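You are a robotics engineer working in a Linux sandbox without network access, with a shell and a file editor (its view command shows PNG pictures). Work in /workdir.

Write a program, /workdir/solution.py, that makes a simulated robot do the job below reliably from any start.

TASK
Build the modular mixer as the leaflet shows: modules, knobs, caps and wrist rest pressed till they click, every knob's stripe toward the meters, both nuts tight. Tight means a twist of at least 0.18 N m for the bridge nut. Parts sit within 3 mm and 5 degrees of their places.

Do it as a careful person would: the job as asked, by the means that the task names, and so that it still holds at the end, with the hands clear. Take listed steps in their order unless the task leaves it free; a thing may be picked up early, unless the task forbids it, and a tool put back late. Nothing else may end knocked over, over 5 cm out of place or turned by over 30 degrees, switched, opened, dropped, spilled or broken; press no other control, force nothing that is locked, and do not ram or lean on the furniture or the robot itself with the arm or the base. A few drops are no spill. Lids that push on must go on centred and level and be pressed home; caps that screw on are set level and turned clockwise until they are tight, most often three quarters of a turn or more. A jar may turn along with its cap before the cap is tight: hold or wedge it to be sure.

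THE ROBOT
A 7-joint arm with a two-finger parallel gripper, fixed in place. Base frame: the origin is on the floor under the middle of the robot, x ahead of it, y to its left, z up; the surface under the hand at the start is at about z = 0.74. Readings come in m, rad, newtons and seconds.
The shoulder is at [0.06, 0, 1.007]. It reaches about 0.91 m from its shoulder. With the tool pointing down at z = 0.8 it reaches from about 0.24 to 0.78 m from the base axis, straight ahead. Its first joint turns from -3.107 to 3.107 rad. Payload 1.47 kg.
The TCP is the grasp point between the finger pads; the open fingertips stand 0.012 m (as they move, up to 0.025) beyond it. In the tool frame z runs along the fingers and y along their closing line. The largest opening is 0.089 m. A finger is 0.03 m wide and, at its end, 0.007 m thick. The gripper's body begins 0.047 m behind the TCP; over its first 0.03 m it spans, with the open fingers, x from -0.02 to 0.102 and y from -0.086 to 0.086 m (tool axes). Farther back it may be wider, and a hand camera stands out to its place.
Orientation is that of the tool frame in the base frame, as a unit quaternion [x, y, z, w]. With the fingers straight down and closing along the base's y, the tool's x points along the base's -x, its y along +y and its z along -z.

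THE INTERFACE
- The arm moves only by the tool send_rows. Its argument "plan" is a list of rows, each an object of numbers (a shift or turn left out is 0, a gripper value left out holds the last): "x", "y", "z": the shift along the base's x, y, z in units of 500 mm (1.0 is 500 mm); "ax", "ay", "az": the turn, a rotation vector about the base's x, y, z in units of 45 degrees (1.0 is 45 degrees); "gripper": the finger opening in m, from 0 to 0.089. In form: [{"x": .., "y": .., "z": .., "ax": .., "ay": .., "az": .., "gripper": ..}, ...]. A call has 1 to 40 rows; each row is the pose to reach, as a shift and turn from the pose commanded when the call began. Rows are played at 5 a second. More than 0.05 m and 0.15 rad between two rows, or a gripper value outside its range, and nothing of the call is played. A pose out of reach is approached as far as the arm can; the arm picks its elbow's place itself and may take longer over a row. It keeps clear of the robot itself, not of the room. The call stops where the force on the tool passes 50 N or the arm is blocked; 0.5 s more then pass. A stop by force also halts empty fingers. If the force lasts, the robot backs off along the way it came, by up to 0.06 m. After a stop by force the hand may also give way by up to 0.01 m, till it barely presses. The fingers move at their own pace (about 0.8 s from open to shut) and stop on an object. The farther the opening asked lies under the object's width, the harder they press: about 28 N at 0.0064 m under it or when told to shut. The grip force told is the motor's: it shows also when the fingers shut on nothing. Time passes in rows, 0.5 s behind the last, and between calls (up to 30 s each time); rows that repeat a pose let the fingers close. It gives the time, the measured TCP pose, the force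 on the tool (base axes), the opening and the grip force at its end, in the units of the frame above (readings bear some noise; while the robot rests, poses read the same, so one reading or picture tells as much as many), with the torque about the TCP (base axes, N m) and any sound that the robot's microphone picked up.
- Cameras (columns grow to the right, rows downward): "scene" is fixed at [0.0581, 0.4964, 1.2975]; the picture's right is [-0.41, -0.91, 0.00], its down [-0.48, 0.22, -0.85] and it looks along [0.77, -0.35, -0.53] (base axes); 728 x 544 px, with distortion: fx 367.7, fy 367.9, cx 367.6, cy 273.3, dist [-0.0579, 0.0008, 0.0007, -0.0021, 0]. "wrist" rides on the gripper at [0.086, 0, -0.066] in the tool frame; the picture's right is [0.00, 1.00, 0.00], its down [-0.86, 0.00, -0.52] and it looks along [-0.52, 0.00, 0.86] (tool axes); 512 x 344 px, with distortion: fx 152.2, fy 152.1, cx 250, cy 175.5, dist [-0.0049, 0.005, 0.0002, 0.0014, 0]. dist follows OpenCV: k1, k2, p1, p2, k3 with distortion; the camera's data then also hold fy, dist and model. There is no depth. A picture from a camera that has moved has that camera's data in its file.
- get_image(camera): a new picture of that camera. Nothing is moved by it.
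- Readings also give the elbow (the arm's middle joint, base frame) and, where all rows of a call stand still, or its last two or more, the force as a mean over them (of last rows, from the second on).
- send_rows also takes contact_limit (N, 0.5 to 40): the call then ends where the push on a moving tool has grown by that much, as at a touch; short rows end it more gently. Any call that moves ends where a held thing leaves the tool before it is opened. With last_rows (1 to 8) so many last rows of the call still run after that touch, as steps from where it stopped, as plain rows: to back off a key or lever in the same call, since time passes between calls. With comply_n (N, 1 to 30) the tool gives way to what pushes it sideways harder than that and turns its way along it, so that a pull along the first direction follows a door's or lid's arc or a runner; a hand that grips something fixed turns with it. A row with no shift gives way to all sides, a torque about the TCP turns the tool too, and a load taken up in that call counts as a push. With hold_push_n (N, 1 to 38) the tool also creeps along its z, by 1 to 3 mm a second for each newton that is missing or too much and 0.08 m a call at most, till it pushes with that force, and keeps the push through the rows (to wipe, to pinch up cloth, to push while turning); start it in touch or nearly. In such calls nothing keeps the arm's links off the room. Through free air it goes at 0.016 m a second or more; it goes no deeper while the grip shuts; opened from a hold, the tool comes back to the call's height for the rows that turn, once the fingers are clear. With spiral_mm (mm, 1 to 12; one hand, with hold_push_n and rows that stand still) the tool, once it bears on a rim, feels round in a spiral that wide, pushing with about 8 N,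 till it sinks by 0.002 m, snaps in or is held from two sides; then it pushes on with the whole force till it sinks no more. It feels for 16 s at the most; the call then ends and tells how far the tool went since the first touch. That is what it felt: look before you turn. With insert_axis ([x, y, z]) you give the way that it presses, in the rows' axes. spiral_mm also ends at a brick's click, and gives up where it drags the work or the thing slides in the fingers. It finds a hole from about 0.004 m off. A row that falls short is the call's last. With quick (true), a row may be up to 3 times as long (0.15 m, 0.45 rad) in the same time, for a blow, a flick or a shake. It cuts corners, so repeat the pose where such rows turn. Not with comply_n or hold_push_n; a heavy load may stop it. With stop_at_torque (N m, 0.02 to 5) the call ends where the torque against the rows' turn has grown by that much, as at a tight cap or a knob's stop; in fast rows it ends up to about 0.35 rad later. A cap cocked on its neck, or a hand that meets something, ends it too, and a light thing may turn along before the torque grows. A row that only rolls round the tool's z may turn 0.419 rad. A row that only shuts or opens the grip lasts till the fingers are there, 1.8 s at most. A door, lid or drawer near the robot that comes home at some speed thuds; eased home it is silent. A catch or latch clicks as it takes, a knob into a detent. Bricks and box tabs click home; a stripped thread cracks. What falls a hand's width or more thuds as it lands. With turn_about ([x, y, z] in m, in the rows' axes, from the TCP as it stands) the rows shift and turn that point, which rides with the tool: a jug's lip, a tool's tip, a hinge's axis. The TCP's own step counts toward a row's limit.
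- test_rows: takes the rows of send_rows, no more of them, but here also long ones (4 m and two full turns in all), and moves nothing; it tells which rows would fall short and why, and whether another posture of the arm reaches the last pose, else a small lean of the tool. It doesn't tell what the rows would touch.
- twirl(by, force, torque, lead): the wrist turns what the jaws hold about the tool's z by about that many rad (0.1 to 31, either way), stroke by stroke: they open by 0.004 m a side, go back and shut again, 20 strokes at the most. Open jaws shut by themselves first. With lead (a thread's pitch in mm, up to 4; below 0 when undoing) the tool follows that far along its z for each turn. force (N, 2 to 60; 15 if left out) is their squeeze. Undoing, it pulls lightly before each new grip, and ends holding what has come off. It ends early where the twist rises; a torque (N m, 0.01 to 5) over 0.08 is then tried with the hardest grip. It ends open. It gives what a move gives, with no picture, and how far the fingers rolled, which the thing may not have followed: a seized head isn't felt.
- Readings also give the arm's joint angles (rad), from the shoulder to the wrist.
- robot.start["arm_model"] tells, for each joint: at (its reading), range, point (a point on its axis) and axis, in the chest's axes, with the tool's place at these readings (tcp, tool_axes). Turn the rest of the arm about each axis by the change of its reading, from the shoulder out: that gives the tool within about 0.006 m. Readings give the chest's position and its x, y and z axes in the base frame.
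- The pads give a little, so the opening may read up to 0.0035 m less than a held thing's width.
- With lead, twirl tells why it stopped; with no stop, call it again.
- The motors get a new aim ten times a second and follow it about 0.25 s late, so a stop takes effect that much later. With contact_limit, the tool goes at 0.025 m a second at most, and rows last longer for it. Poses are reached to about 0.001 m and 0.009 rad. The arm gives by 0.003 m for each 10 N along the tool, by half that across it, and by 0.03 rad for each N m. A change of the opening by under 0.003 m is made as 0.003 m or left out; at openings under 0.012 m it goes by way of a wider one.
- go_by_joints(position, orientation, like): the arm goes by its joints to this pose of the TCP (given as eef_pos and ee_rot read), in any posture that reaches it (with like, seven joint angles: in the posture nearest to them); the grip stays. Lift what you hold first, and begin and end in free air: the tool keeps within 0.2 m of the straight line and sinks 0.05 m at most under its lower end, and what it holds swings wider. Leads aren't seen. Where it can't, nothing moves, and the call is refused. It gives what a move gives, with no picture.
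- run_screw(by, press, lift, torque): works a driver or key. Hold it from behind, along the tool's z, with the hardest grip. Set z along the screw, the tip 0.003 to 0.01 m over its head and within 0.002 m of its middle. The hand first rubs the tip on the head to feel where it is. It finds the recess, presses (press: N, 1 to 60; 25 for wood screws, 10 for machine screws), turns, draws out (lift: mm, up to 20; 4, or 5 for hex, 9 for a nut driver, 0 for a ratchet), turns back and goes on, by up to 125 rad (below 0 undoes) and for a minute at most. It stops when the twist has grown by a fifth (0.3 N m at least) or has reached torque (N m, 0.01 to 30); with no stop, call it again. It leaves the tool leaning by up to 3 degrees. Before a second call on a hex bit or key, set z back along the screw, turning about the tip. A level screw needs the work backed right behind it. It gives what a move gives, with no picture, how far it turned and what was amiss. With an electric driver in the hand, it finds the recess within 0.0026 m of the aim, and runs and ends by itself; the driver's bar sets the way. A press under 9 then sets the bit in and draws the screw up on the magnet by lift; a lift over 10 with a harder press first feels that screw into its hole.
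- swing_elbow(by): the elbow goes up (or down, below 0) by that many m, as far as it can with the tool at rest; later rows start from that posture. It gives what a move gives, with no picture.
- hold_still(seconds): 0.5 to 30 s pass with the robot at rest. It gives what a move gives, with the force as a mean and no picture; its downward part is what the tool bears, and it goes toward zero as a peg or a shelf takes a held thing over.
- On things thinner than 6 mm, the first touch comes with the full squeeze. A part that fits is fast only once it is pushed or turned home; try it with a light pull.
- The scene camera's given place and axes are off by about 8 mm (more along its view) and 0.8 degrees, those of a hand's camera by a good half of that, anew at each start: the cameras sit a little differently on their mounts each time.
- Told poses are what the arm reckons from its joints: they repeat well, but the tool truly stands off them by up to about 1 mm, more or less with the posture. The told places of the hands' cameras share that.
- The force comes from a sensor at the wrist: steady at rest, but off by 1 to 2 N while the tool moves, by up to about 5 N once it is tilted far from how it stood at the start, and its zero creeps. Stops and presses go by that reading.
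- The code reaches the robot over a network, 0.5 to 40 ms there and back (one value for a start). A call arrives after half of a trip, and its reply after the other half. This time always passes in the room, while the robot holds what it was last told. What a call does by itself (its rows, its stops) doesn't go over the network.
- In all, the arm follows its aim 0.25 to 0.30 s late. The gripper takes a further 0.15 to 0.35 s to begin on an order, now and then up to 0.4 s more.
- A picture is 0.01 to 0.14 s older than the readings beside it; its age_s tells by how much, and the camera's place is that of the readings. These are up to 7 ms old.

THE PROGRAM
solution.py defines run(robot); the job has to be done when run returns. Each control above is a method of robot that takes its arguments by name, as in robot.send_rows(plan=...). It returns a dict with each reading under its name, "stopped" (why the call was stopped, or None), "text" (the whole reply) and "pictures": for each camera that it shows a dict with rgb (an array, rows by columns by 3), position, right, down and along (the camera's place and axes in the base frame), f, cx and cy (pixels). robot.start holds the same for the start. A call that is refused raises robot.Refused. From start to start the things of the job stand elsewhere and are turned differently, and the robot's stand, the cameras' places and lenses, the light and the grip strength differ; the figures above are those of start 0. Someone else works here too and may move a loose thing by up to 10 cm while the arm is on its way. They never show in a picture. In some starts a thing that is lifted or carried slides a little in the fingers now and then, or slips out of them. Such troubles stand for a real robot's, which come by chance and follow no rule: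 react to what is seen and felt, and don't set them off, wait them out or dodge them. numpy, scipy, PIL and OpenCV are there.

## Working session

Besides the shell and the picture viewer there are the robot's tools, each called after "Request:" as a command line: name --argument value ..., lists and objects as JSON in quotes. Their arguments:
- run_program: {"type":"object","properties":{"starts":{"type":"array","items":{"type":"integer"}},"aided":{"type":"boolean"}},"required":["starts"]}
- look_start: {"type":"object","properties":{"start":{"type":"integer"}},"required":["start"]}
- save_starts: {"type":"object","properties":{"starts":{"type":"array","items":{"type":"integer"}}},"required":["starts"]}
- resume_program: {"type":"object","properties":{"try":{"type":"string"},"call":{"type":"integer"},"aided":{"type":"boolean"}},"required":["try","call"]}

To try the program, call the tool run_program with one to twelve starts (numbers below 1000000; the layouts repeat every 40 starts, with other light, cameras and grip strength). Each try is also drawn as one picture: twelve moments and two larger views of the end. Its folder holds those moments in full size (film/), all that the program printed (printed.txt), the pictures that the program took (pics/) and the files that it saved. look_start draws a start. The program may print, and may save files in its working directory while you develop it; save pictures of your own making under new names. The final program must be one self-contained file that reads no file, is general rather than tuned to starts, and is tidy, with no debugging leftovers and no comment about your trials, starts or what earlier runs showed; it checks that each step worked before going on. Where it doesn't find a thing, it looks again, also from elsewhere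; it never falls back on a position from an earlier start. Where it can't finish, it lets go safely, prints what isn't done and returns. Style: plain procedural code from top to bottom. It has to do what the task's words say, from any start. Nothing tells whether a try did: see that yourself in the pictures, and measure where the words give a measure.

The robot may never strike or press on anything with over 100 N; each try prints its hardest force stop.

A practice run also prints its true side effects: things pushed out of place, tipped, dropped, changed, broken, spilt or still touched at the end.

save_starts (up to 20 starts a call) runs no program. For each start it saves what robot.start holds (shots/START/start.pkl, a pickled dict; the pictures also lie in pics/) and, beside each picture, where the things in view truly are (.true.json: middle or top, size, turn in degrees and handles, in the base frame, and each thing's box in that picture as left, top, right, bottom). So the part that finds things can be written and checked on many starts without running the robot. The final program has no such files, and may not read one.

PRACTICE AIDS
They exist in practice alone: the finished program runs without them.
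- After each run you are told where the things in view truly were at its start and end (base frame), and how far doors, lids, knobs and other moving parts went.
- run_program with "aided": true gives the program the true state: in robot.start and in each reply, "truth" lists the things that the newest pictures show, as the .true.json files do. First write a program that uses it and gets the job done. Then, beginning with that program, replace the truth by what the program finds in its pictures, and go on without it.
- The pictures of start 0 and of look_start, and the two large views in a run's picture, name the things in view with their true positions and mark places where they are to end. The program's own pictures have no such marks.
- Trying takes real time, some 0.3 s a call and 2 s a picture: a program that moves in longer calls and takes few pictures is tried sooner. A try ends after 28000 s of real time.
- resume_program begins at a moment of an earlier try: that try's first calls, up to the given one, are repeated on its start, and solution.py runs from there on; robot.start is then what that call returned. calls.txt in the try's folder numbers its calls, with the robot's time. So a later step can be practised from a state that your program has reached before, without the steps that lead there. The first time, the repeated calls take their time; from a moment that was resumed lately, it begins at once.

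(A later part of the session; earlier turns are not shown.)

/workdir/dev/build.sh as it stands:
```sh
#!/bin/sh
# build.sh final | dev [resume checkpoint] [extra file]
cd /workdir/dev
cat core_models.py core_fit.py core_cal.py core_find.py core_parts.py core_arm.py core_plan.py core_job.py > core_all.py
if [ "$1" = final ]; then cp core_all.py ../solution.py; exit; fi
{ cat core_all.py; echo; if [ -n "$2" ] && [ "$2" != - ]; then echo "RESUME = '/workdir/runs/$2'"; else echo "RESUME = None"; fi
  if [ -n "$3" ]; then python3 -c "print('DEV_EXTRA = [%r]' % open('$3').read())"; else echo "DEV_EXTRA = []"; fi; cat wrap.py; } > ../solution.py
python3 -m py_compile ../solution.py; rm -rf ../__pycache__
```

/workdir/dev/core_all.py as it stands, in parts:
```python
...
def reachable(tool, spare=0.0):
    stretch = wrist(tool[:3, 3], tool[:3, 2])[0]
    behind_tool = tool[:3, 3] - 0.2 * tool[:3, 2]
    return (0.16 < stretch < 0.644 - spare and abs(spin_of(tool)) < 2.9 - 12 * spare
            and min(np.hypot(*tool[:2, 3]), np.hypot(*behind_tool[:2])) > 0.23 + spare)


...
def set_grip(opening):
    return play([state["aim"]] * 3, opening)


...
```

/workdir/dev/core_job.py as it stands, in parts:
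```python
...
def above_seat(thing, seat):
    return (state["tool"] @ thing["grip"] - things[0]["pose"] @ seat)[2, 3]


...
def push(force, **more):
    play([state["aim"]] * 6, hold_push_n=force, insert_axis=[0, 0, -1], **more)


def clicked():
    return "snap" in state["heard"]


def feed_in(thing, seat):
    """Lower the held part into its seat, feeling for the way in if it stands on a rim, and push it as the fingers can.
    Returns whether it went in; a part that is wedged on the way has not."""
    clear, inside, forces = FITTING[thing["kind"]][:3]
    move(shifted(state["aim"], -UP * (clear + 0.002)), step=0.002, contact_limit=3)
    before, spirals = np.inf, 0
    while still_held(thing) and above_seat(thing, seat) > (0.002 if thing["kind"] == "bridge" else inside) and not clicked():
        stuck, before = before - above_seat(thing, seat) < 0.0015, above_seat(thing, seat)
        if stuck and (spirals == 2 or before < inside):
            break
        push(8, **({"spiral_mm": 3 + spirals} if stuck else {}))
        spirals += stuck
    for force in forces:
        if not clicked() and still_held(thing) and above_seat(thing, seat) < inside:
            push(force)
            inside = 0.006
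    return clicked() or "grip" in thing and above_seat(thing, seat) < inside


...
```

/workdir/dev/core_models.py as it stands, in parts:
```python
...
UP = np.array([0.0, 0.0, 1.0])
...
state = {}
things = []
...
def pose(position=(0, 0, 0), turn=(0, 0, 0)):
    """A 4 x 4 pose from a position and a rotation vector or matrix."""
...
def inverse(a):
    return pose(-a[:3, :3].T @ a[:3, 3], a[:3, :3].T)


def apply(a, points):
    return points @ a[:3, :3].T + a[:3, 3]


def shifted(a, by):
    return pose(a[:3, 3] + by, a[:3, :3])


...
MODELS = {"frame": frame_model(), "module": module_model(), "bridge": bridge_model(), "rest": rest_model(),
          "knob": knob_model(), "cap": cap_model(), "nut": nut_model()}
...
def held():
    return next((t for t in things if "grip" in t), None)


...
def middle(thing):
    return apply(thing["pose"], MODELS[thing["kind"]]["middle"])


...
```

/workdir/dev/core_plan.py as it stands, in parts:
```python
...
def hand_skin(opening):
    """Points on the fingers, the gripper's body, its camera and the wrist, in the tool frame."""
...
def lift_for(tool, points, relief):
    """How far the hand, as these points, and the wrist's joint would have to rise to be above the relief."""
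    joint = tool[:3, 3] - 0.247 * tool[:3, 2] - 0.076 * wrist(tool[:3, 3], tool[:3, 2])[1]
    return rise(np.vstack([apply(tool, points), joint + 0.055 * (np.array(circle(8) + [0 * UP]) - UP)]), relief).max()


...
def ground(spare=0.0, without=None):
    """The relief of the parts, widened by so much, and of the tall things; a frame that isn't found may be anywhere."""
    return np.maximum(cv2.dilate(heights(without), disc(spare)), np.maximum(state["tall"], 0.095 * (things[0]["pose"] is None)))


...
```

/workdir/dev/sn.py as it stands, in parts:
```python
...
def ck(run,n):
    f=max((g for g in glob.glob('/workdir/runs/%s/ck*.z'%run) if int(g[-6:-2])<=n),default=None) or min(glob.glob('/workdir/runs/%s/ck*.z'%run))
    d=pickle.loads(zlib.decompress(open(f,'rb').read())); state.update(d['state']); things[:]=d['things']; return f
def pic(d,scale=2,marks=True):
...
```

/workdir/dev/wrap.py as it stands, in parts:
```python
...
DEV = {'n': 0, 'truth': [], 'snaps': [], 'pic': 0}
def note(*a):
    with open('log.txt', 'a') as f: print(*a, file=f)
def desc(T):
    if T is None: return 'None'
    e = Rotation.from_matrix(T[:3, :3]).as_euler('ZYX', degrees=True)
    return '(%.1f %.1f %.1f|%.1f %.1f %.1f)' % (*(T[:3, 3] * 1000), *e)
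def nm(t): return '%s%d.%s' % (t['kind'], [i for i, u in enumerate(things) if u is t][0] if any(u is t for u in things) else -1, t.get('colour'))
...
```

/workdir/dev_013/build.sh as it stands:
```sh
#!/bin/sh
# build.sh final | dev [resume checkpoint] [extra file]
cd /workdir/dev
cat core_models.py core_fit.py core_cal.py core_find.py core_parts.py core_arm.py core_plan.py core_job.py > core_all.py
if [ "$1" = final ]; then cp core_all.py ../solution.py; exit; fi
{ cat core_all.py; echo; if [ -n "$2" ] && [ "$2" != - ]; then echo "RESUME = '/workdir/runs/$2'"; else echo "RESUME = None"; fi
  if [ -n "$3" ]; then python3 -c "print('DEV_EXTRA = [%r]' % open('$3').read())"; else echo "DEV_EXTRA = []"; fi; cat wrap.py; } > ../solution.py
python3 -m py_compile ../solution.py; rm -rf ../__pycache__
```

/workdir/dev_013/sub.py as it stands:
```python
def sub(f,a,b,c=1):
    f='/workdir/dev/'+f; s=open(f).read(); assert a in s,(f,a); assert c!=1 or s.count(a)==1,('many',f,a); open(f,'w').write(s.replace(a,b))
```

```bash
cd /workdir; cat > /tmp/e2.py <<'E'
exec(open('/workdir/dev/sub.py').read())
sub('core_job.py','''            push(force)
            inside = 0.006
    return clicked() or "grip" in thing and above_seat(thing, seat) < inside
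''','''            push(force)
    return clicked() or "grip" in thing and above_seat(thing, seat) < (0.005 if forces else inside)
''')
E
python3 /tmp/e2.py
cat > dev/x_drop.py <<'E'
# dev only: open the fingers once while a part is carried near or over the frame
import zlib as _z
DEV['cap'] = 1000
_travel = travel
def travel(target, opening=None):
    part = held()
    if 'rng' not in DEV:
        DEV['rng'] = np.random.default_rng(_z.crc32(state['robot'].start['pictures']['wrist']['rgb'].tobytes()))
        DEV['todo'] = {k: int(DEV['rng'].integers(n)) for k, n in DROPS.items()}
    r = _travel(target, opening)
    if part and not r and np.linalg.norm((target[:3, 3] - middle(things[0]))[:2]) < 0.14 and "grip" in part:
        k = part['kind']
        if k in DEV['todo'] and sum(t['kind'] == k and 'seat' in t for t in things) == DEV['todo'][k]:
            del DEV['todo'][k]
            g = DEV['rng']; way = part['origin'][:3, 3] - target[:3, 3]; way[2] = 0; way /= np.linalg.norm(way)
            d = way * g.uniform(0.0, 0.12) + np.r_[g.normal(0, 0.01, 2), 0]
            t2 = shifted(target, d) @ pose(turn=(0, 0, g.normal(0, 0.4)))
            if not reachable(t2): t2 = shifted(target, d)
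            pts = np.vstack([hand_skin(0.05), apply(part['grip'], MODELS[k]['skin'])])
            t2 = shifted(t2, UP * max(0, lift_for(t2, pts, ground(0.01)) + 0.012))
            _travel(t2)
            note('INJECT drop', nm(part), desc(inverse(things[0]['pose']) @ state['tool'] @ part['grip']))
            set_grip(state['width'] + 0.012)
    return r
DROPS = {'module': 4, 'knob': 8, 'cap': 4, 'bridge': 1, 'rest': 1, 'nut': 2}
E
sh dev/build.sh dev; export OMP_NUM_THREADS=1; cat dev/f12.py; ls runs | cut -c1-3 | uniq -c
```

```text
exec(open('/workdir/dev/sn.py').read())
for run in sys.argv[1:]:
    f=ck(run,0); n=int(f[-6:-2]); S=snaps(run); shots=[shot_of(S[k]) for k in sorted(S) if k<=n]; old=[t['pose'] for t in things]
    for t in things[1:]: t['pose']=None; t['tries']=0
    t0=time.time(); find(shots)
    tr=S[max(k for k in S if k<=n)]['truth']
    bad=[(t['kind'],desc(t['pose'])) for t in known() if not any(p is not None and np.linalg.norm(p[:3,3]-t['pose'][:3,3])<0.004 and p[:3,2]@t['pose'][:3,2]>0.9 for p in old)]
    print(run,'missing',[t['kind'] for t in missing()],'new',bad,'%.0fs'%(time.time()-t0))
      1 002
      1 004
      1 005
      1 006
      1 007
      1 008
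      1 009
      1 010
      6 011
      8 012
      2 013
     12 014
     12 015
      1 016
      1 017
     12 018
```

```bash
cd /workdir; export OMP_NUM_THREADS=1; sed -i "s/state.update(d\['state'\]); things\[:\]=d\['things'\]; return f/state.update(d['state']); state.setdefault('misled',[]); things[:]=d['things']; return f/" dev/sn.py; (python3 dev/f12.py 018_start140 018_start141 018_start142 018_start35 015_start71 & python3 dev/f12.py 018_start143 018_start144 018_start145 018_start146 015_start7; wait); sh dev/build.sh dev
```

```text
018_start140 missing [] new [] 20s
018_start141 missing [] new [] 31s
018_start142 missing [] new [] 20s
018_start35 missing [] new [] 21s
015_start71 missing [] new [] 19s
018_start143 missing [] new [] 30s
018_start144 missing [] new [] 21s
018_start145 missing [] new [] 27s
018_start146 missing [] new [] 28s
015_start7 missing [] new [] 19s
```

Request:
run_program --starts '[140,141,146,147,160,162,163,164,165,166,169,174]' --aided true

```text
start 140: the program ran to its end; ended at 1712 s after 586 calls; force stops 1, the hardest at 50 N; side effects: none; picture: runs/019_start140/film.png
truly, at the start (base frame, m): mixer frame middle [0.537, 0.008, 0.783], turned 92.0 degrees; meter bridge middle [0.637, -0.278, 0.755], turned 7.0 degrees; microphone module middle [0.488, 0.343, 0.768], turned -94.0 degrees; guitar module middle [0.499, 0.195, 0.768], turned -87.0 degrees; line module middle [0.612, 0.503, 0.761], turned -24.0 degrees; master module middle [0.495, 0.262, 0.768], turned -88.0 degrees; push-on knob middle [0.309, 0.004, 0.749], turned -128.0 degrees; push-on knob middle [0.566, -0.489, 0.749], turned 115.0 degrees; push-on knob middle [0.314, -0.438, 0.749], turned -5.0 degrees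; push-on knob middle [0.482, -0.443, 0.749], turned 42.0 degrees; push-on knob middle [0.487, -0.234, 0.749], turned 49.0 degrees; push-on knob middle [0.491, -0.492, 0.749], turned 10.0 degrees; push-on knob middle [0.549, -0.154, 0.749], turned -89.0 degrees; push-on knob middle [0.468, -0.28, 0.749], turned -46.0 degrees; fader cap middle [0.382, -0.278, 0.748], turned -163.0 degrees; fader cap middle [0.31, -0.289, 0.748], turned 174.0 degrees
truly, at the end (base frame, m): mixer frame middle [0.537, 0.008, 0.783], turned 92.0 degrees; meter bridge middle [0.435, 0.004, 0.8], turned 92.0 degrees; microphone module middle [0.542, -0.058, 0.776], turned 92.0 degrees; guitar module middle [0.54, -0.014, 0.776], turned 92.0 degrees; line module middle [0.538, 0.03, 0.776], turned 92.0 degrees; master module middle [0.537, 0.074, 0.776], turned 92.0 degrees; push-on knob middle [0.48, -0.06, 0.795], turned 92.0 degrees; push-on knob middle [0.478, -0.016, 0.795], turned 92.0 degrees; push-on knob middle [0.475, 0.071, 0.795], turned 91.0 degrees; push-on knob middle [0.477, 0.028, 0.795], turned 91.0 degrees; push-on knob middle [0.511, 0.029, 0.795], turned 91.0 degrees; push-on knob middle [0.512, -0.015, 0.795], turned 92.0 degrees; push-on knob middle [0.509, 0.073, 0.795], turned 92.0 degrees; push-on knob middle [0.514, -0.059, 0.795], turned 92.0 degrees; fader cap middle [0.595, 0.077, 0.793], turned -88.0 degrees; fader cap middle [0.596, 0.032, 0.793], turned -88.0 degrees
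Stopped: a nut doesn't come down tight
Not in place: gold nut
calls 586 lost nut486 nut509 miss mod120 Pres434

start 141: the program ran to its end; ended at 1397 s after 510 calls; force stops 0; side effects: none; picture: runs/019_start141/film.png
truly, at the start (base frame, m): mixer frame middle [0.474, 0.009, 0.783], turned -96.0 degrees; meter bridge middle [0.616, -0.323, 0.755], turned 74.0 degrees; microphone module middle [0.491, 0.338, 0.768], turned -88.0 degrees; guitar module middle [0.484, 0.185, 0.768], turned -86.0 degrees; line module middle [0.542, 0.496, 0.761], turned -127.0 degrees; master module middle [0.485, 0.262, 0.768], turned -93.0 degrees; push-on knob middle [0.381, -0.276, 0.749], turned 105.0 degrees; push-on knob middle [0.295, -0.462, 0.749], turned 78.0 degrees; push-on knob middle [0.423, -0.3, 0.749], turned -104.0 degrees; push-on knob middle [0.32, -0.381, 0.749], turned 161.0 degrees; push-on knob middle [0.291, -0.326, 0.749], turned 102.0 degrees; push-on knob middle [0.698, -0.068, 0.749], turned 137.0 degrees; push-on knob middle [0.437, -0.169, 0.749], turned 111.0 degrees; push-on knob middle [0.526, -0.273, 0.749], turned 86.0 degrees; fader cap middle [0.382, -0.21, 0.748], turned 153.0 degrees; fader cap middle [0.653, -0.461, 0.748], turned 99.0 degrees
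truly, at the end (base frame, m): mixer frame middle [0.475, 0.009, 0.783], turned -97.0 degrees; meter bridge middle [0.577, -0.003, 0.8], turned -97.0 degrees; microphone module middle [0.48, 0.074, 0.776], turned -97.0 degrees; guitar module middle [0.475, 0.031, 0.776], turned -97.0 degrees; line module middle [0.47, -0.013, 0.776], turned -97.0 degrees; master module middle [0.465, -0.057, 0.776], turned -97.0 degrees; push-on knob middle [0.541, 0.067, 0.795], turned -97.0 degrees; push-on knob middle [0.531, -0.02, 0.795], turned -97.0 degrees; push-on knob middle [0.526, -0.064, 0.795], turned -97.0 degrees; push-on knob middle [0.536, 0.023, 0.795], turned -97.0 degrees; push-on knob middle [0.497, -0.016, 0.795], turned -97.0 degrees; push-on knob middle [0.492, -0.06, 0.795], turned -97.0 degrees; push-on knob middle [0.507, 0.071, 0.795], turned -97.0 degrees; push-on knob middle [0.502, 0.027, 0.795], turned -96.0 degrees; fader cap middle [0.417, 0.038, 0.793], turned -97.0 degrees; fader cap middle [0.412, -0.006, 0.793], turned 83.0 degrees
The mixer is built.
calls 510 lost cap350 cap363 miss

start 146: the program ran to its end; ended at 1349 s after 501 calls; force stops 0; side effects: none; picture: runs/019_start146/film.png
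truly, at the start (base frame, m): mixer frame middle [0.501, 0.049, 0.783], turned 91.0 degrees; meter bridge middle [0.584, -0.193, 0.755], turned -91.0 degrees; microphone module middle [0.594, 0.4, 0.768], turned -90.0 degrees; guitar module middle [0.546, 0.231, 0.768], turned -92.0 degrees; line module middle [0.465, 0.564, 0.761], turned 21.0 degrees; master module middle [0.495, 0.302, 0.768], turned -92.0 degrees; push-on knob middle [0.511, -0.213, 0.749], turned -12.0 degrees; push-on knob middle [0.307, -0.063, 0.749], turned 69.0 degrees; push-on knob middle [0.314, 0.004, 0.749], turned -121.0 degrees; push-on knob middle [0.614, -0.337, 0.749], turned -104.0 degrees; push-on knob middle [0.438, -0.199, 0.749], turned -179.0 degrees; push-on knob middle [0.646, -0.105, 0.749], turned -104.0 degrees; push-on knob middle [0.512, -0.102, 0.749], turned -14.0 degrees; push-on knob middle [0.429, -0.112, 0.749], turned 110.0 degrees; fader cap middle [0.447, -0.297, 0.748], turned 175.0 degrees; fader cap middle [0.482, -0.349, 0.748], turned -64.0 degrees
truly, at the end (base frame, m): mixer frame middle [0.501, 0.049, 0.783], turned 91.0 degrees; meter bridge middle [0.399, 0.047, 0.8], turned 91.0 degrees; microphone module middle [0.505, -0.017, 0.776], turned 90.0 degrees; guitar module middle [0.504, 0.027, 0.776], turned 91.0 degrees; line module middle [0.504, 0.071, 0.776], turned 91.0 degrees; master module middle [0.503, 0.115, 0.776], turned 91.0 degrees; push-on knob middle [0.441, 0.114, 0.795], turned 90.0 degrees; push-on knob middle [0.443, -0.017, 0.795], turned 91.0 degrees; push-on knob middle [0.442, 0.026, 0.795], turned 88.0 degrees; push-on knob middle [0.442, 0.07, 0.795], turned 90.0 degrees; push-on knob middle [0.476, 0.027, 0.795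], turned 91.0 degrees; push-on knob middle [0.476, 0.07, 0.795], turned 93.0 degrees; push-on knob middle [0.475, 0.115, 0.795], turned 91.0 degrees; push-on knob middle [0.477, -0.017, 0.795], turned 91.0 degrees; fader cap middle [0.562, 0.028, 0.793], turned -90.0 degrees; fader cap middle [0.563, -0.017, 0.793], turned -89.0 degrees
The mixer is built.
calls 501 lost nut445 nut465 miss

start 147: the program ran to its end; ended at 1386 s after 534 calls; force stops 0; side effects: none; picture: runs/019_start147/film.png
truly, at the start (base frame, m): mixer frame middle [0.578, 0.0, 0.783], turned -90.0 degrees; meter bridge middle [0.649, -0.3, 0.755], turned -79.0 degrees; microphone module middle [0.563, 0.333, 0.768], turned -92.0 degrees; guitar module middle [0.552, 0.197, 0.761], turned -90.0 degrees; line module middle [0.711, 0.485, 0.761], turned 6.0 degrees; master module middle [0.603, 0.267, 0.768], turned -91.0 degrees; push-on knob middle [0.402, -0.302, 0.749], turned -172.0 degrees; push-on knob middle [0.719, -0.303, 0.749], turned 24.0 degrees; push-on knob middle [0.46, -0.42, 0.749], turned 67.0 degrees; push-on knob middle [0.549, -0.212, 0.749], turned 62.0 degrees; push-on knob middle [0.732, -0.457, 0.749], turned -72.0 degrees; push-on knob middle [0.407, -0.472, 0.749], turned -77.0 degrees; push-on knob middle [0.652, -0.446, 0.749], turned -48.0 degrees; push-on knob middle [0.494, -0.262, 0.749], turned -127.0 degrees; fader cap middle [0.482, -0.174, 0.748], turned 82.0 degrees; fader cap middle [0.491, -0.305, 0.748], turned -166.0 degrees
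truly, at the end (base frame, m): mixer frame middle [0.578, 0.0, 0.783], turned -90.0 degrees; meter bridge middle [0.681, 0.0, 0.8], turned -90.0 degrees; microphone module middle [0.575, 0.066, 0.776], turned -90.0 degrees; guitar module middle [0.575, 0.022, 0.776], turned -90.0 degrees; line module middle [0.575, -0.022, 0.776], turned -90.0 degrees; master module middle [0.575, -0.066, 0.776], turned -90.0 degrees; push-on knob middle [0.637, 0.066, 0.795], turned -91.0 degrees; push-on knob middle [0.637, -0.022, 0.795], turned -90.0 degrees; push-on knob middle [0.637, 0.021, 0.795], turned -89.0 degrees; push-on knob middle [0.637, -0.066, 0.795], turned -89.0 degrees; push-on knob middle [0.603, 0.022, 0.795], turned -89.0 degrees; push-on knob middle [0.603, -0.066, 0.795], turned -90.0 degrees; push-on knob middle [0.603, -0.022, 0.795], turned -89.0 degrees; push-on knob middle [0.603, 0.066, 0.795], turned -91.0 degrees; fader cap middle [0.517, -0.022, 0.793], turned 90.0 degrees; fader cap middle [0.517, 0.022, 0.793], turned -91.0 degrees
The mixer is built.
calls 534 lost miss

start 160: the program ran to its end; ended at 104 s after 81 calls; force stops 0; side effects: none; picture: runs/019_start160/film.png
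truly, at the start (base frame, m): mixer frame middle [0.57, 0.153, 0.783], turned -174.0 degrees; meter bridge middle [0.852, -0.179, 0.755], turned -172.0 degrees; microphone module middle [0.657, 0.479, 0.768], turned -85.0 degrees; guitar module middle [0.663, 0.341, 0.768], turned -96.0 degrees; line module middle [0.601, 0.579, 0.768], turned -95.0 degrees; master module middle [0.655, 0.41, 0.768], turned -90.0 degrees; push-on knob middle [0.816, -0.068, 0.749], turned -1.0 degrees; push-on knob middle [0.596, -0.329, 0.749], turned -43.0 degrees; push-on knob middle [0.754, -0.103, 0.749], turned -80.0 degrees; push-on knob middle [0.607, -0.171, 0.749], turned 56.0 degrees; push-on knob middle [0.651, -0.147, 0.749], turned -114.0 degrees; push-on knob middle [0.539, -0.266, 0.749], turned 93.0 degrees; push-on knob middle [0.626, -0.033, 0.749], turned 113.0 degrees; push-on knob middle [0.541, -0.045, 0.749], turned -104.0 degrees; fader cap middle [0.511, -0.091, 0.748], turned 123.0 degrees; fader cap middle [0.561, -0.22, 0.748], turned -50.0 degrees
truly, at the end (base frame, m): mixer frame middle [0.57, 0.153, 0.783], turned -174.0 degrees; meter bridge middle [0.852, -0.179, 0.755], turned -172.0 degrees; microphone module middle [0.657, 0.479, 0.768], turned -85.0 degrees; guitar module middle [0.663, 0.341, 0.768], turned -96.0 degrees; line module middle [0.601, 0.579, 0.768], turned -95.0 degrees; master module middle [0.655, 0.41, 0.768], turned -90.0 degrees; push-on knob middle [0.816, -0.068, 0.749], turned -1.0 degrees; push-on knob middle [0.596, -0.329, 0.749], turned -43.0 degrees; push-on knob middle [0.754, -0.103, 0.749], turned -80.0 degrees; push-on knob middle [0.607, -0.171, 0.749], turned 56.0 degrees; push-on knob middle [0.651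, -0.147, 0.749], turned -114.0 degrees; push-on knob middle [0.539, -0.266, 0.749], turned 93.0 degrees; push-on knob middle [0.626, -0.033, 0.749], turned 113.0 degrees; push-on knob middle [0.541, -0.045, 0.749], turned -104.0 degrees; fader cap middle [0.511, -0.091, 0.748], turned 123.0 degrees; fader cap middle [0.561, -0.22, 0.748], turned -50.0 degrees
Stopped: the frame isn't found
Not in place: module, module, module, module, red knob, red knob, red knob, red knob, blue knob, blue knob, blue knob, blue knob, white cap, white cap, white cap, white cap, bridge, rest, gold nut, gold nut
calls 81 lost miss

start 162: the program ran to its end; ended at 1390 s after 513 calls; force stops 0; side effects: none; picture: runs/019_start162/film.png
truly, at the start (base frame, m): mixer frame middle [0.633, 0.045, 0.783], turned -84.0 degrees; meter bridge middle [0.618, -0.423, 0.755], turned 177.0 degrees; microphone module middle [0.622, 0.37, 0.768], turned -89.0 degrees; guitar module middle [0.753, 0.23, 0.768], turned -99.0 degrees; line module middle [0.677, 0.515, 0.761], turned -54.0 degrees; master module middle [0.655, 0.31, 0.768], turned -90.0 degrees; push-on knob middle [0.565, -0.162, 0.749], turned 3.0 degrees; push-on knob middle [0.65, -0.16, 0.749], turned 154.0 degrees; push-on knob middle [0.431, 0.011, 0.749], turned -54.0 degrees; push-on knob middle [0.456, -0.373, 0.749], turned 52.0 degrees; push-on knob middle [0.705, -0.329, 0.749], turned 55.0 degrees; push-on knob middle [0.542, -0.245, 0.749], turned 142.0 degrees; push-on knob middle [0.604, -0.204, 0.749], turned 84.0 degrees; push-on knob middle [0.703, -0.141, 0.749], turned 29.0 degrees; fader cap middle [0.642, -0.282, 0.748], turned 49.0 degrees; fader cap middle [0.445, -0.284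, 0.748], turned 7.0 degrees
truly, at the end (base frame, m): mixer frame middle [0.634, 0.045, 0.783], turned -84.0 degrees; meter bridge middle [0.736, 0.056, 0.8], turned -84.0 degrees; microphone module middle [0.625, 0.111, 0.776], turned -84.0 degrees; guitar module middle [0.629, 0.067, 0.776], turned -85.0 degrees; line module middle [0.633, 0.023, 0.776], turned -85.0 degrees; master module middle [0.637, -0.021, 0.776], turned -85.0 degrees; push-on knob middle [0.695, 0.028, 0.795], turned -84.0 degrees; push-on knob middle [0.686, 0.117, 0.795], turned -85.0 degrees; push-on knob middle [0.699, -0.015, 0.795], turned -85.0 degrees; push-on knob middle [0.691, 0.073, 0.795], turned -84.0 degrees; push-on knob middle [0.665, -0.018, 0.795], turned -85.0 degrees; push-on knob middle [0.657, 0.069, 0.795], turned -85.0 degrees; push-on knob middle [0.653, 0.113, 0.795], turned -85.0 degrees; push-on knob middle [0.661, 0.025, 0.795], turned -84.0 degrees; fader cap middle [0.571, 0.061, 0.793], turned 96.0 degrees; fader cap middle [0.575, 0.018, 0.793], turned 95.0 degrees
The mixer is built.
calls 513 lost mod36 miss

start 163: the program ran to its end; ended at 1231 s after 457 calls; force stops 0; side effects: none; picture: runs/019_start163/film.png
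truly, at the start (base frame, m): mixer frame middle [0.507, -0.057, 0.783], turned -167.0 degrees; meter bridge middle [0.57, -0.33, 0.755], turned -88.0 degrees; microphone module middle [0.51, 0.284, 0.768], turned -81.0 degrees; guitar module middle [0.522, 0.141, 0.768], turned -96.0 degrees; line module middle [0.567, 0.416, 0.761], turned 100.0 degrees; master module middle [0.505, 0.21, 0.768], turned -90.0 degrees; push-on knob middle [0.314, -0.152, 0.749], turned -155.0 degrees; push-on knob middle [0.321, -0.495, 0.749], turned 31.0 degrees; push-on knob middle [0.362, -0.262, 0.749], turned 86.0 degrees; push-on knob middle [0.373, -0.408, 0.749], turned 53.0 degrees; push-on knob middle [0.303, 0.049, 0.749], turned 113.0 degrees; push-on knob middle [0.63, -0.301, 0.749], turned 37.0 degrees; push-on knob middle [0.296, -0.427, 0.749], turned 60.0 degrees; push-on knob middle [0.517, -0.439, 0.749], turned 121.0 degrees; fader cap middle [0.538, -0.507, 0.748], turned 113.0 degrees; fader cap middle [0.569, -0.462, 0.748], turned 91.0 degrees
truly, at the end (base frame, m): mixer frame middle [0.507, -0.057, 0.783], turned -167.0 degrees; meter bridge middle [0.531, -0.157, 0.8], turned -167.0 degrees; microphone module middle [0.57, -0.039, 0.776], turned -167.0 degrees; guitar module middle [0.528, -0.049, 0.776], turned -167.0 degrees; line module middle [0.485, -0.059, 0.776], turned -167.0 degrees; master module middle [0.442, -0.069, 0.776], turned -167.0 degrees; push-on knob middle [0.456, -0.13, 0.795], turned -166.0 degrees; push-on knob middle [0.584, -0.1, 0.795], turned -167.0 degrees; push-on knob middle [0.499, -0.12, 0.795], turned -167.0 degrees; push-on knob middle [0.542, -0.11, 0.795], turned -166.0 degrees; push-on knob middle [0.448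, -0.096, 0.795], turned -167.0 degrees; push-on knob middle [0.491, -0.086, 0.795], turned -167.0 degrees; push-on knob middle [0.577, -0.066, 0.795], turned -167.0 degrees; push-on knob middle [0.534, -0.076, 0.795], turned -167.0 degrees; fader cap middle [0.472, -0.003, 0.793], turned -167.0 degrees; fader cap middle [0.515, 0.007, 0.793], turned -167.0 degrees
The mixer is built.
calls 457 lost miss

start 164: the program ran to its end; ended at 735 s after 368 calls; force stops 0; side effects: none; picture: runs/019_start164/film.png
truly, at the start (base frame, m): mixer frame middle [0.542, 0.113, 0.783], turned -88.0 degrees; meter bridge middle [0.672, -0.237, 0.755], turned -95.0 degrees; microphone module middle [0.618, 0.432, 0.768], turned -93.0 degrees; guitar module middle [0.567, 0.286, 0.768], turned -85.0 degrees; line module middle [0.504, 0.569, 0.761], turned 70.0 degrees; master module middle [0.577, 0.36, 0.768], turned -94.0 degrees; push-on knob middle [0.55, -0.07, 0.749], turned 46.0 degrees; push-on knob middle [0.616, -0.068, 0.749], turned 48.0 degrees; push-on knob middle [0.602, -0.359, 0.749], turned 77.0 degrees; push-on knob middle [0.529, -0.407, 0.749], turned -96.0 degrees; push-on knob middle [0.382, 0.142, 0.749], turned 20.0 degrees; push-on knob middle [0.559, -0.242, 0.749], turned 117.0 degrees; push-on knob middle [0.429, -0.245, 0.749], turned 69.0 degrees; push-on knob middle [0.374, 0.015, 0.749], turned 180.0 degrees; fader cap middle [0.559, -0.16, 0.748], turned 57.0 degrees; fader cap middle [0.498, -0.153, 0.748], turned -152.0 degrees
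truly, at the end (base frame, m): mixer frame middle [0.542, 0.113, 0.783], turned -88.0 degrees; meter bridge middle [0.672, -0.237, 0.755], turned -95.0 degrees; microphone module middle [0.537, 0.179, 0.776], turned -87.0 degrees; guitar module middle [0.539, 0.135, 0.776], turned -87.0 degrees; line module middle [0.541, 0.091, 0.776], turned -88.0 degrees; master module middle [0.543, 0.047, 0.776], turned -87.0 degrees; push-on knob middle [0.596, -0.148, 0.749], turned 45.0 degrees; push-on knob middle [0.605, 0.049, 0.795], turned -87.0 degrees; push-on knob middle [0.599, 0.181, 0.795], turned -88.0 degrees; push-on knob middle [0.603, 0.093, 0.795], turned -87.0 degrees; push-on knob middle [0.571, 0.048, 0.795], turned -87.0 degrees; push-on knob middle [0.567, 0.136, 0.795], turned -87.0 degrees; push-on knob middle [0.569, 0.092, 0.795], turned -88.0 degrees; push-on knob middle [0.565, 0.18, 0.795], turned -87.0 degrees; fader cap middle [0.563, -0.162, 0.748], turned 53.0 degrees; fader cap middle [0.498, -0.153, 0.748], turned -152.0 degrees
Stopped: a knob can't be found or mounted
Not in place: red knob, white cap, white cap, white cap, white cap, bridge, rest, gold nut, gold nut
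calls 368 lost kno151 miss

start 165: the program ran to its end; ended at 1255 s after 466 calls; force stops 0; side effects: none; picture: runs/019_start165/film.png
truly, at the start (base frame, m): mixer frame middle [0.478, 0.0, 0.783], turned -90.0 degrees; meter bridge middle [0.43, -0.346, 0.755], turned -87.0 degrees; microphone module middle [0.595, 0.339, 0.761], turned 92.0 degrees; guitar module middle [0.54, 0.179, 0.768], turned -100.0 degrees; line module middle [0.585, 0.446, 0.761], turned 98.0 degrees; master module middle [0.505, 0.26, 0.768], turned -90.0 degrees; push-on knob middle [0.493, -0.439, 0.749], turned -117.0 degrees; push-on knob middle [0.357, -0.185, 0.749], turned 108.0 degrees; push-on knob middle [0.369, -0.373, 0.749], turned -161.0 degrees; push-on knob middle [0.577, -0.481, 0.749], turned 70.0 degrees; push-on knob middle [0.302, -0.316, 0.749], turned -25.0 degrees; push-on knob middle [0.557, -0.175, 0.749], turned 12.0 degrees; push-on knob middle [0.314, -0.057, 0.749], turned -123.0 degrees; push-on knob middle [0.491, -0.281, 0.749], turned 160.0 degrees; fader cap middle [0.409, -0.56, 0.748], turned 151.0 degrees; fader cap middle [0.323, -0.25, 0.748], turned -12.0 degrees
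truly, at the end (base frame, m): mixer frame middle [0.478, 0.0, 0.783], turned -90.0 degrees; meter bridge middle [0.581, 0.0, 0.8], turned -90.0 degrees; microphone module middle [0.475, 0.066, 0.776], turned -90.0 degrees; guitar module middle [0.475, 0.022, 0.776], turned -90.0 degrees; line module middle [0.475, -0.022, 0.776], turned -90.0 degrees; master module middle [0.475, -0.066, 0.776], turned -90.0 degrees; push-on knob middle [0.537, -0.066, 0.795], turned -90.0 degrees; push-on knob middle [0.537, 0.066, 0.795], turned -90.0 degrees; push-on knob middle [0.537, 0.022, 0.795], turned -90.0 degrees; push-on knob middle [0.537, -0.022, 0.795], turned -90.0 degrees; push-on knob middle [0.503, -0.066, 0.795], turned -90.0 degrees; push-on knob middle [0.503, 0.022, 0.795], turned -90.0 degrees; push-on knob middle [0.503, 0.066, 0.795], turned -89.0 degrees; push-on knob middle [0.503, -0.022, 0.795], turned -90.0 degrees; fader cap middle [0.417, 0.022, 0.793], turned -90.0 degrees; fader cap middle [0.417, 0.066, 0.793], turned 91.0 degrees
The mixer is built.
calls 466 lost miss

start 166: the program ran to its end; ended at 1295 s after 498 calls; force stops 0; side effects: none; picture: runs/019_start166/film.png
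truly, at the start (base frame, m): mixer frame middle [0.478, 0.0, 0.783], turned -90.0 degrees; meter bridge middle [0.653, -0.315, 0.755], turned -177.0 degrees; microphone module middle [0.565, 0.341, 0.768], turned -95.0 degrees; guitar module middle [0.472, 0.183, 0.761], turned -98.0 degrees; line module middle [0.511, 0.452, 0.761], turned -101.0 degrees; master module middle [0.505, 0.26, 0.768], turned -90.0 degrees; push-on knob middle [0.479, -0.229, 0.749], turned 91.0 degrees; push-on knob middle [0.451, -0.356, 0.749], turned -68.0 degrees; push-on knob middle [0.67, -0.097, 0.749], turned -10.0 degrees; push-on knob middle [0.641, -0.035, 0.749], turned -89.0 degrees; push-on knob middle [0.359, -0.486, 0.749], turned -151.0 degrees; push-on knob middle [0.29, -0.245, 0.749], turned 137.0 degrees; push-on knob middle [0.429, -0.542, 0.749], turned 90.0 degrees; push-on knob middle [0.42, -0.221, 0.749], turned -121.0 degrees; fader cap middle [0.625, -0.23, 0.748], turned -44.0 degrees; fader cap middle [0.334, -0.189, 0.748], turned -47.0 degrees
truly, at the end (base frame, m): mixer frame middle [0.478, 0.0, 0.783], turned -90.0 degrees; meter bridge middle [0.581, 0.0, 0.8], turned -90.0 degrees; microphone module middle [0.475, 0.066, 0.776], turned -90.0 degrees; guitar module middle [0.475, 0.022, 0.776], turned -90.0 degrees; line module middle [0.475, -0.022, 0.776], turned -90.0 degrees; master module middle [0.475, -0.066, 0.776], turned -90.0 degrees; push-on knob middle [0.537, 0.065, 0.795], turned -91.0 degrees; push-on knob middle [0.537, -0.022, 0.795], turned -90.0 degrees; push-on knob middle [0.537, 0.021, 0.795], turned -90.0 degrees; push-on knob middle [0.537, -0.066, 0.795], turned -90.0 degrees; push-on knob middle [0.503, 0.022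, 0.795], turned -90.0 degrees; push-on knob middle [0.503, 0.066, 0.795], turned -91.0 degrees; push-on knob middle [0.503, -0.066, 0.795], turned -90.0 degrees; push-on knob middle [0.503, -0.022, 0.795], turned -90.0 degrees; fader cap middle [0.417, 0.022, 0.793], turned -90.0 degrees; fader cap middle [0.417, -0.022, 0.793], turned -89.0 degrees
The mixer is built.
calls 498 lost kno209 miss

start 169: the program ran to its end; ended at 1318 s after 491 calls; force stops 0; side effects: none; picture: runs/019_start169/film.png
truly, at the start (base frame, m): mixer frame middle [0.491, 0.107, 0.783], turned 90.0 degrees; meter bridge middle [0.599, -0.155, 0.755], turned -111.0 degrees; microphone module middle [0.592, 0.458, 0.761], turned -82.0 degrees; guitar module middle [0.508, 0.276, 0.768], turned -87.0 degrees; line module middle [0.428, 0.578, 0.761], turned 120.0 degrees; master module middle [0.5, 0.361, 0.761], turned 87.0 degrees; push-on knob middle [0.376, -0.167, 0.749], turned -110.0 degrees; push-on knob middle [0.471, -0.266, 0.749], turned -1.0 degrees; push-on knob middle [0.325, -0.122, 0.749], turned -51.0 degrees; push-on knob middle [0.453, -0.164, 0.749], turned -79.0 degrees; push-on knob middle [0.353, -0.274, 0.749], turned 99.0 degrees; push-on knob middle [0.287, 0.238, 0.749], turned 94.0 degrees; push-on knob middle [0.345, -0.046, 0.749], turned -16.0 degrees; push-on knob middle [0.521, -0.383, 0.749], turned 62.0 degrees; fader cap middle [0.357, -0.397, 0.748], turned 98.0 degrees; fader cap middle [0.303, 0.103, 0.748], turned -115.0 degrees
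truly, at the end (base frame, m): mixer frame middle [0.491, 0.106, 0.783], turned 90.0 degrees; meter bridge middle [0.388, 0.108, 0.8], turned 90.0 degrees; microphone module middle [0.493, 0.04, 0.776], turned 90.0 degrees; guitar module middle [0.493, 0.084, 0.776], turned 90.0 degrees; line module middle [0.493, 0.128, 0.776], turned 89.0 degrees; master module middle [0.494, 0.172, 0.776], turned 90.0 degrees; push-on knob middle [0.431, 0.085, 0.795], turned 89.0 degrees; push-on knob middle [0.431, 0.041, 0.795], turned 89.0 degrees; push-on knob middle [0.431, 0.129, 0.795], turned 91.0 degrees; push-on knob middle [0.432, 0.173, 0.795], turned 89.0 degrees; push-on knob middle [0.465, 0.041, 0.795], turned 89.0 degrees; push-on knob middle [0.465, 0.129, 0.795], turned 89.0 degrees; push-on knob middle [0.466, 0.173, 0.795], turned 89.0 degrees; push-on knob middle [0.465, 0.084, 0.795], turned 87.0 degrees; fader cap middle [0.551, 0.04, 0.793], turned 90.0 degrees; fader cap middle [0.552, 0.172, 0.793], turned -90.0 degrees
The mixer is built.
calls 491 lost mod79 miss

start 174: the program ran to its end; ended at 1441 s after 529 calls; force stops 0; side effects: none; picture: runs/019_start174/film.png
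truly, at the start (base frame, m): mixer frame middle [0.467, -0.015, 0.783], turned 8.0 degrees; meter bridge middle [0.639, -0.302, 0.755], turned -96.0 degrees; microphone module middle [0.633, 0.363, 0.768], turned -90.0 degrees; guitar module middle [0.564, 0.176, 0.768], turned -86.0 degrees; line module middle [0.507, 0.536, 0.761], turned 47.0 degrees; master module middle [0.569, 0.274, 0.761], turned -86.0 degrees; push-on knob middle [0.684, -0.131, 0.749], turned 168.0 degrees; push-on knob middle [0.489, -0.287, 0.749], turned -166.0 degrees; push-on knob middle [0.378, -0.419, 0.749], turned -135.0 degrees; push-on knob middle [0.382, -0.315, 0.749], turned -20.0 degrees; push-on knob middle [0.566, -0.24, 0.749], turned 103.0 degrees; push-on knob middle [0.519, -0.488, 0.749], turned 178.0 degrees; push-on knob middle [0.437, -0.404, 0.749], turned 22.0 degrees; push-on knob middle [0.586, -0.459, 0.749], turned 64.0 degrees; fader cap middle [0.717, -0.212, 0.748], turned 171.0 degrees; fader cap middle [0.427, -0.342, 0.748], turned 39.0 degrees
truly, at the end (base frame, m): mixer frame middle [0.467, -0.015, 0.783], turned 9.0 degrees; meter bridge middle [0.453, 0.087, 0.8], turned 8.0 degrees; microphone module middle [0.403, -0.027, 0.776], turned 8.0 degrees; guitar module middle [0.446, -0.021, 0.776], turned 8.0 degrees; line module middle [0.49, -0.014, 0.776], turned 8.0 degrees; master module middle [0.533, -0.007, 0.776], turned 8.0 degrees; push-on knob middle [0.524, 0.054, 0.795], turned 9.0 degrees; push-on knob middle [0.481, 0.047, 0.795], turned 8.0 degrees; push-on knob middle [0.394, 0.034, 0.795], turned 8.0 degrees; push-on knob middle [0.437, 0.041, 0.795], turned 9.0 degrees; push-on knob middle [0.529, 0.02, 0.795], turned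 9.0 degrees; push-on knob middle [0.399, 0.001, 0.795], turned 9.0 degrees; push-on knob middle [0.486, 0.014, 0.795], turned 9.0 degrees; push-on knob middle [0.442, 0.007, 0.795], turned 9.0 degrees; fader cap middle [0.411, -0.084, 0.793], turned -171.0 degrees; fader cap middle [0.455, -0.078, 0.793], turned 9.0 degrees
The mixer is built.
calls 529 lost mod128 cap337 miss
```

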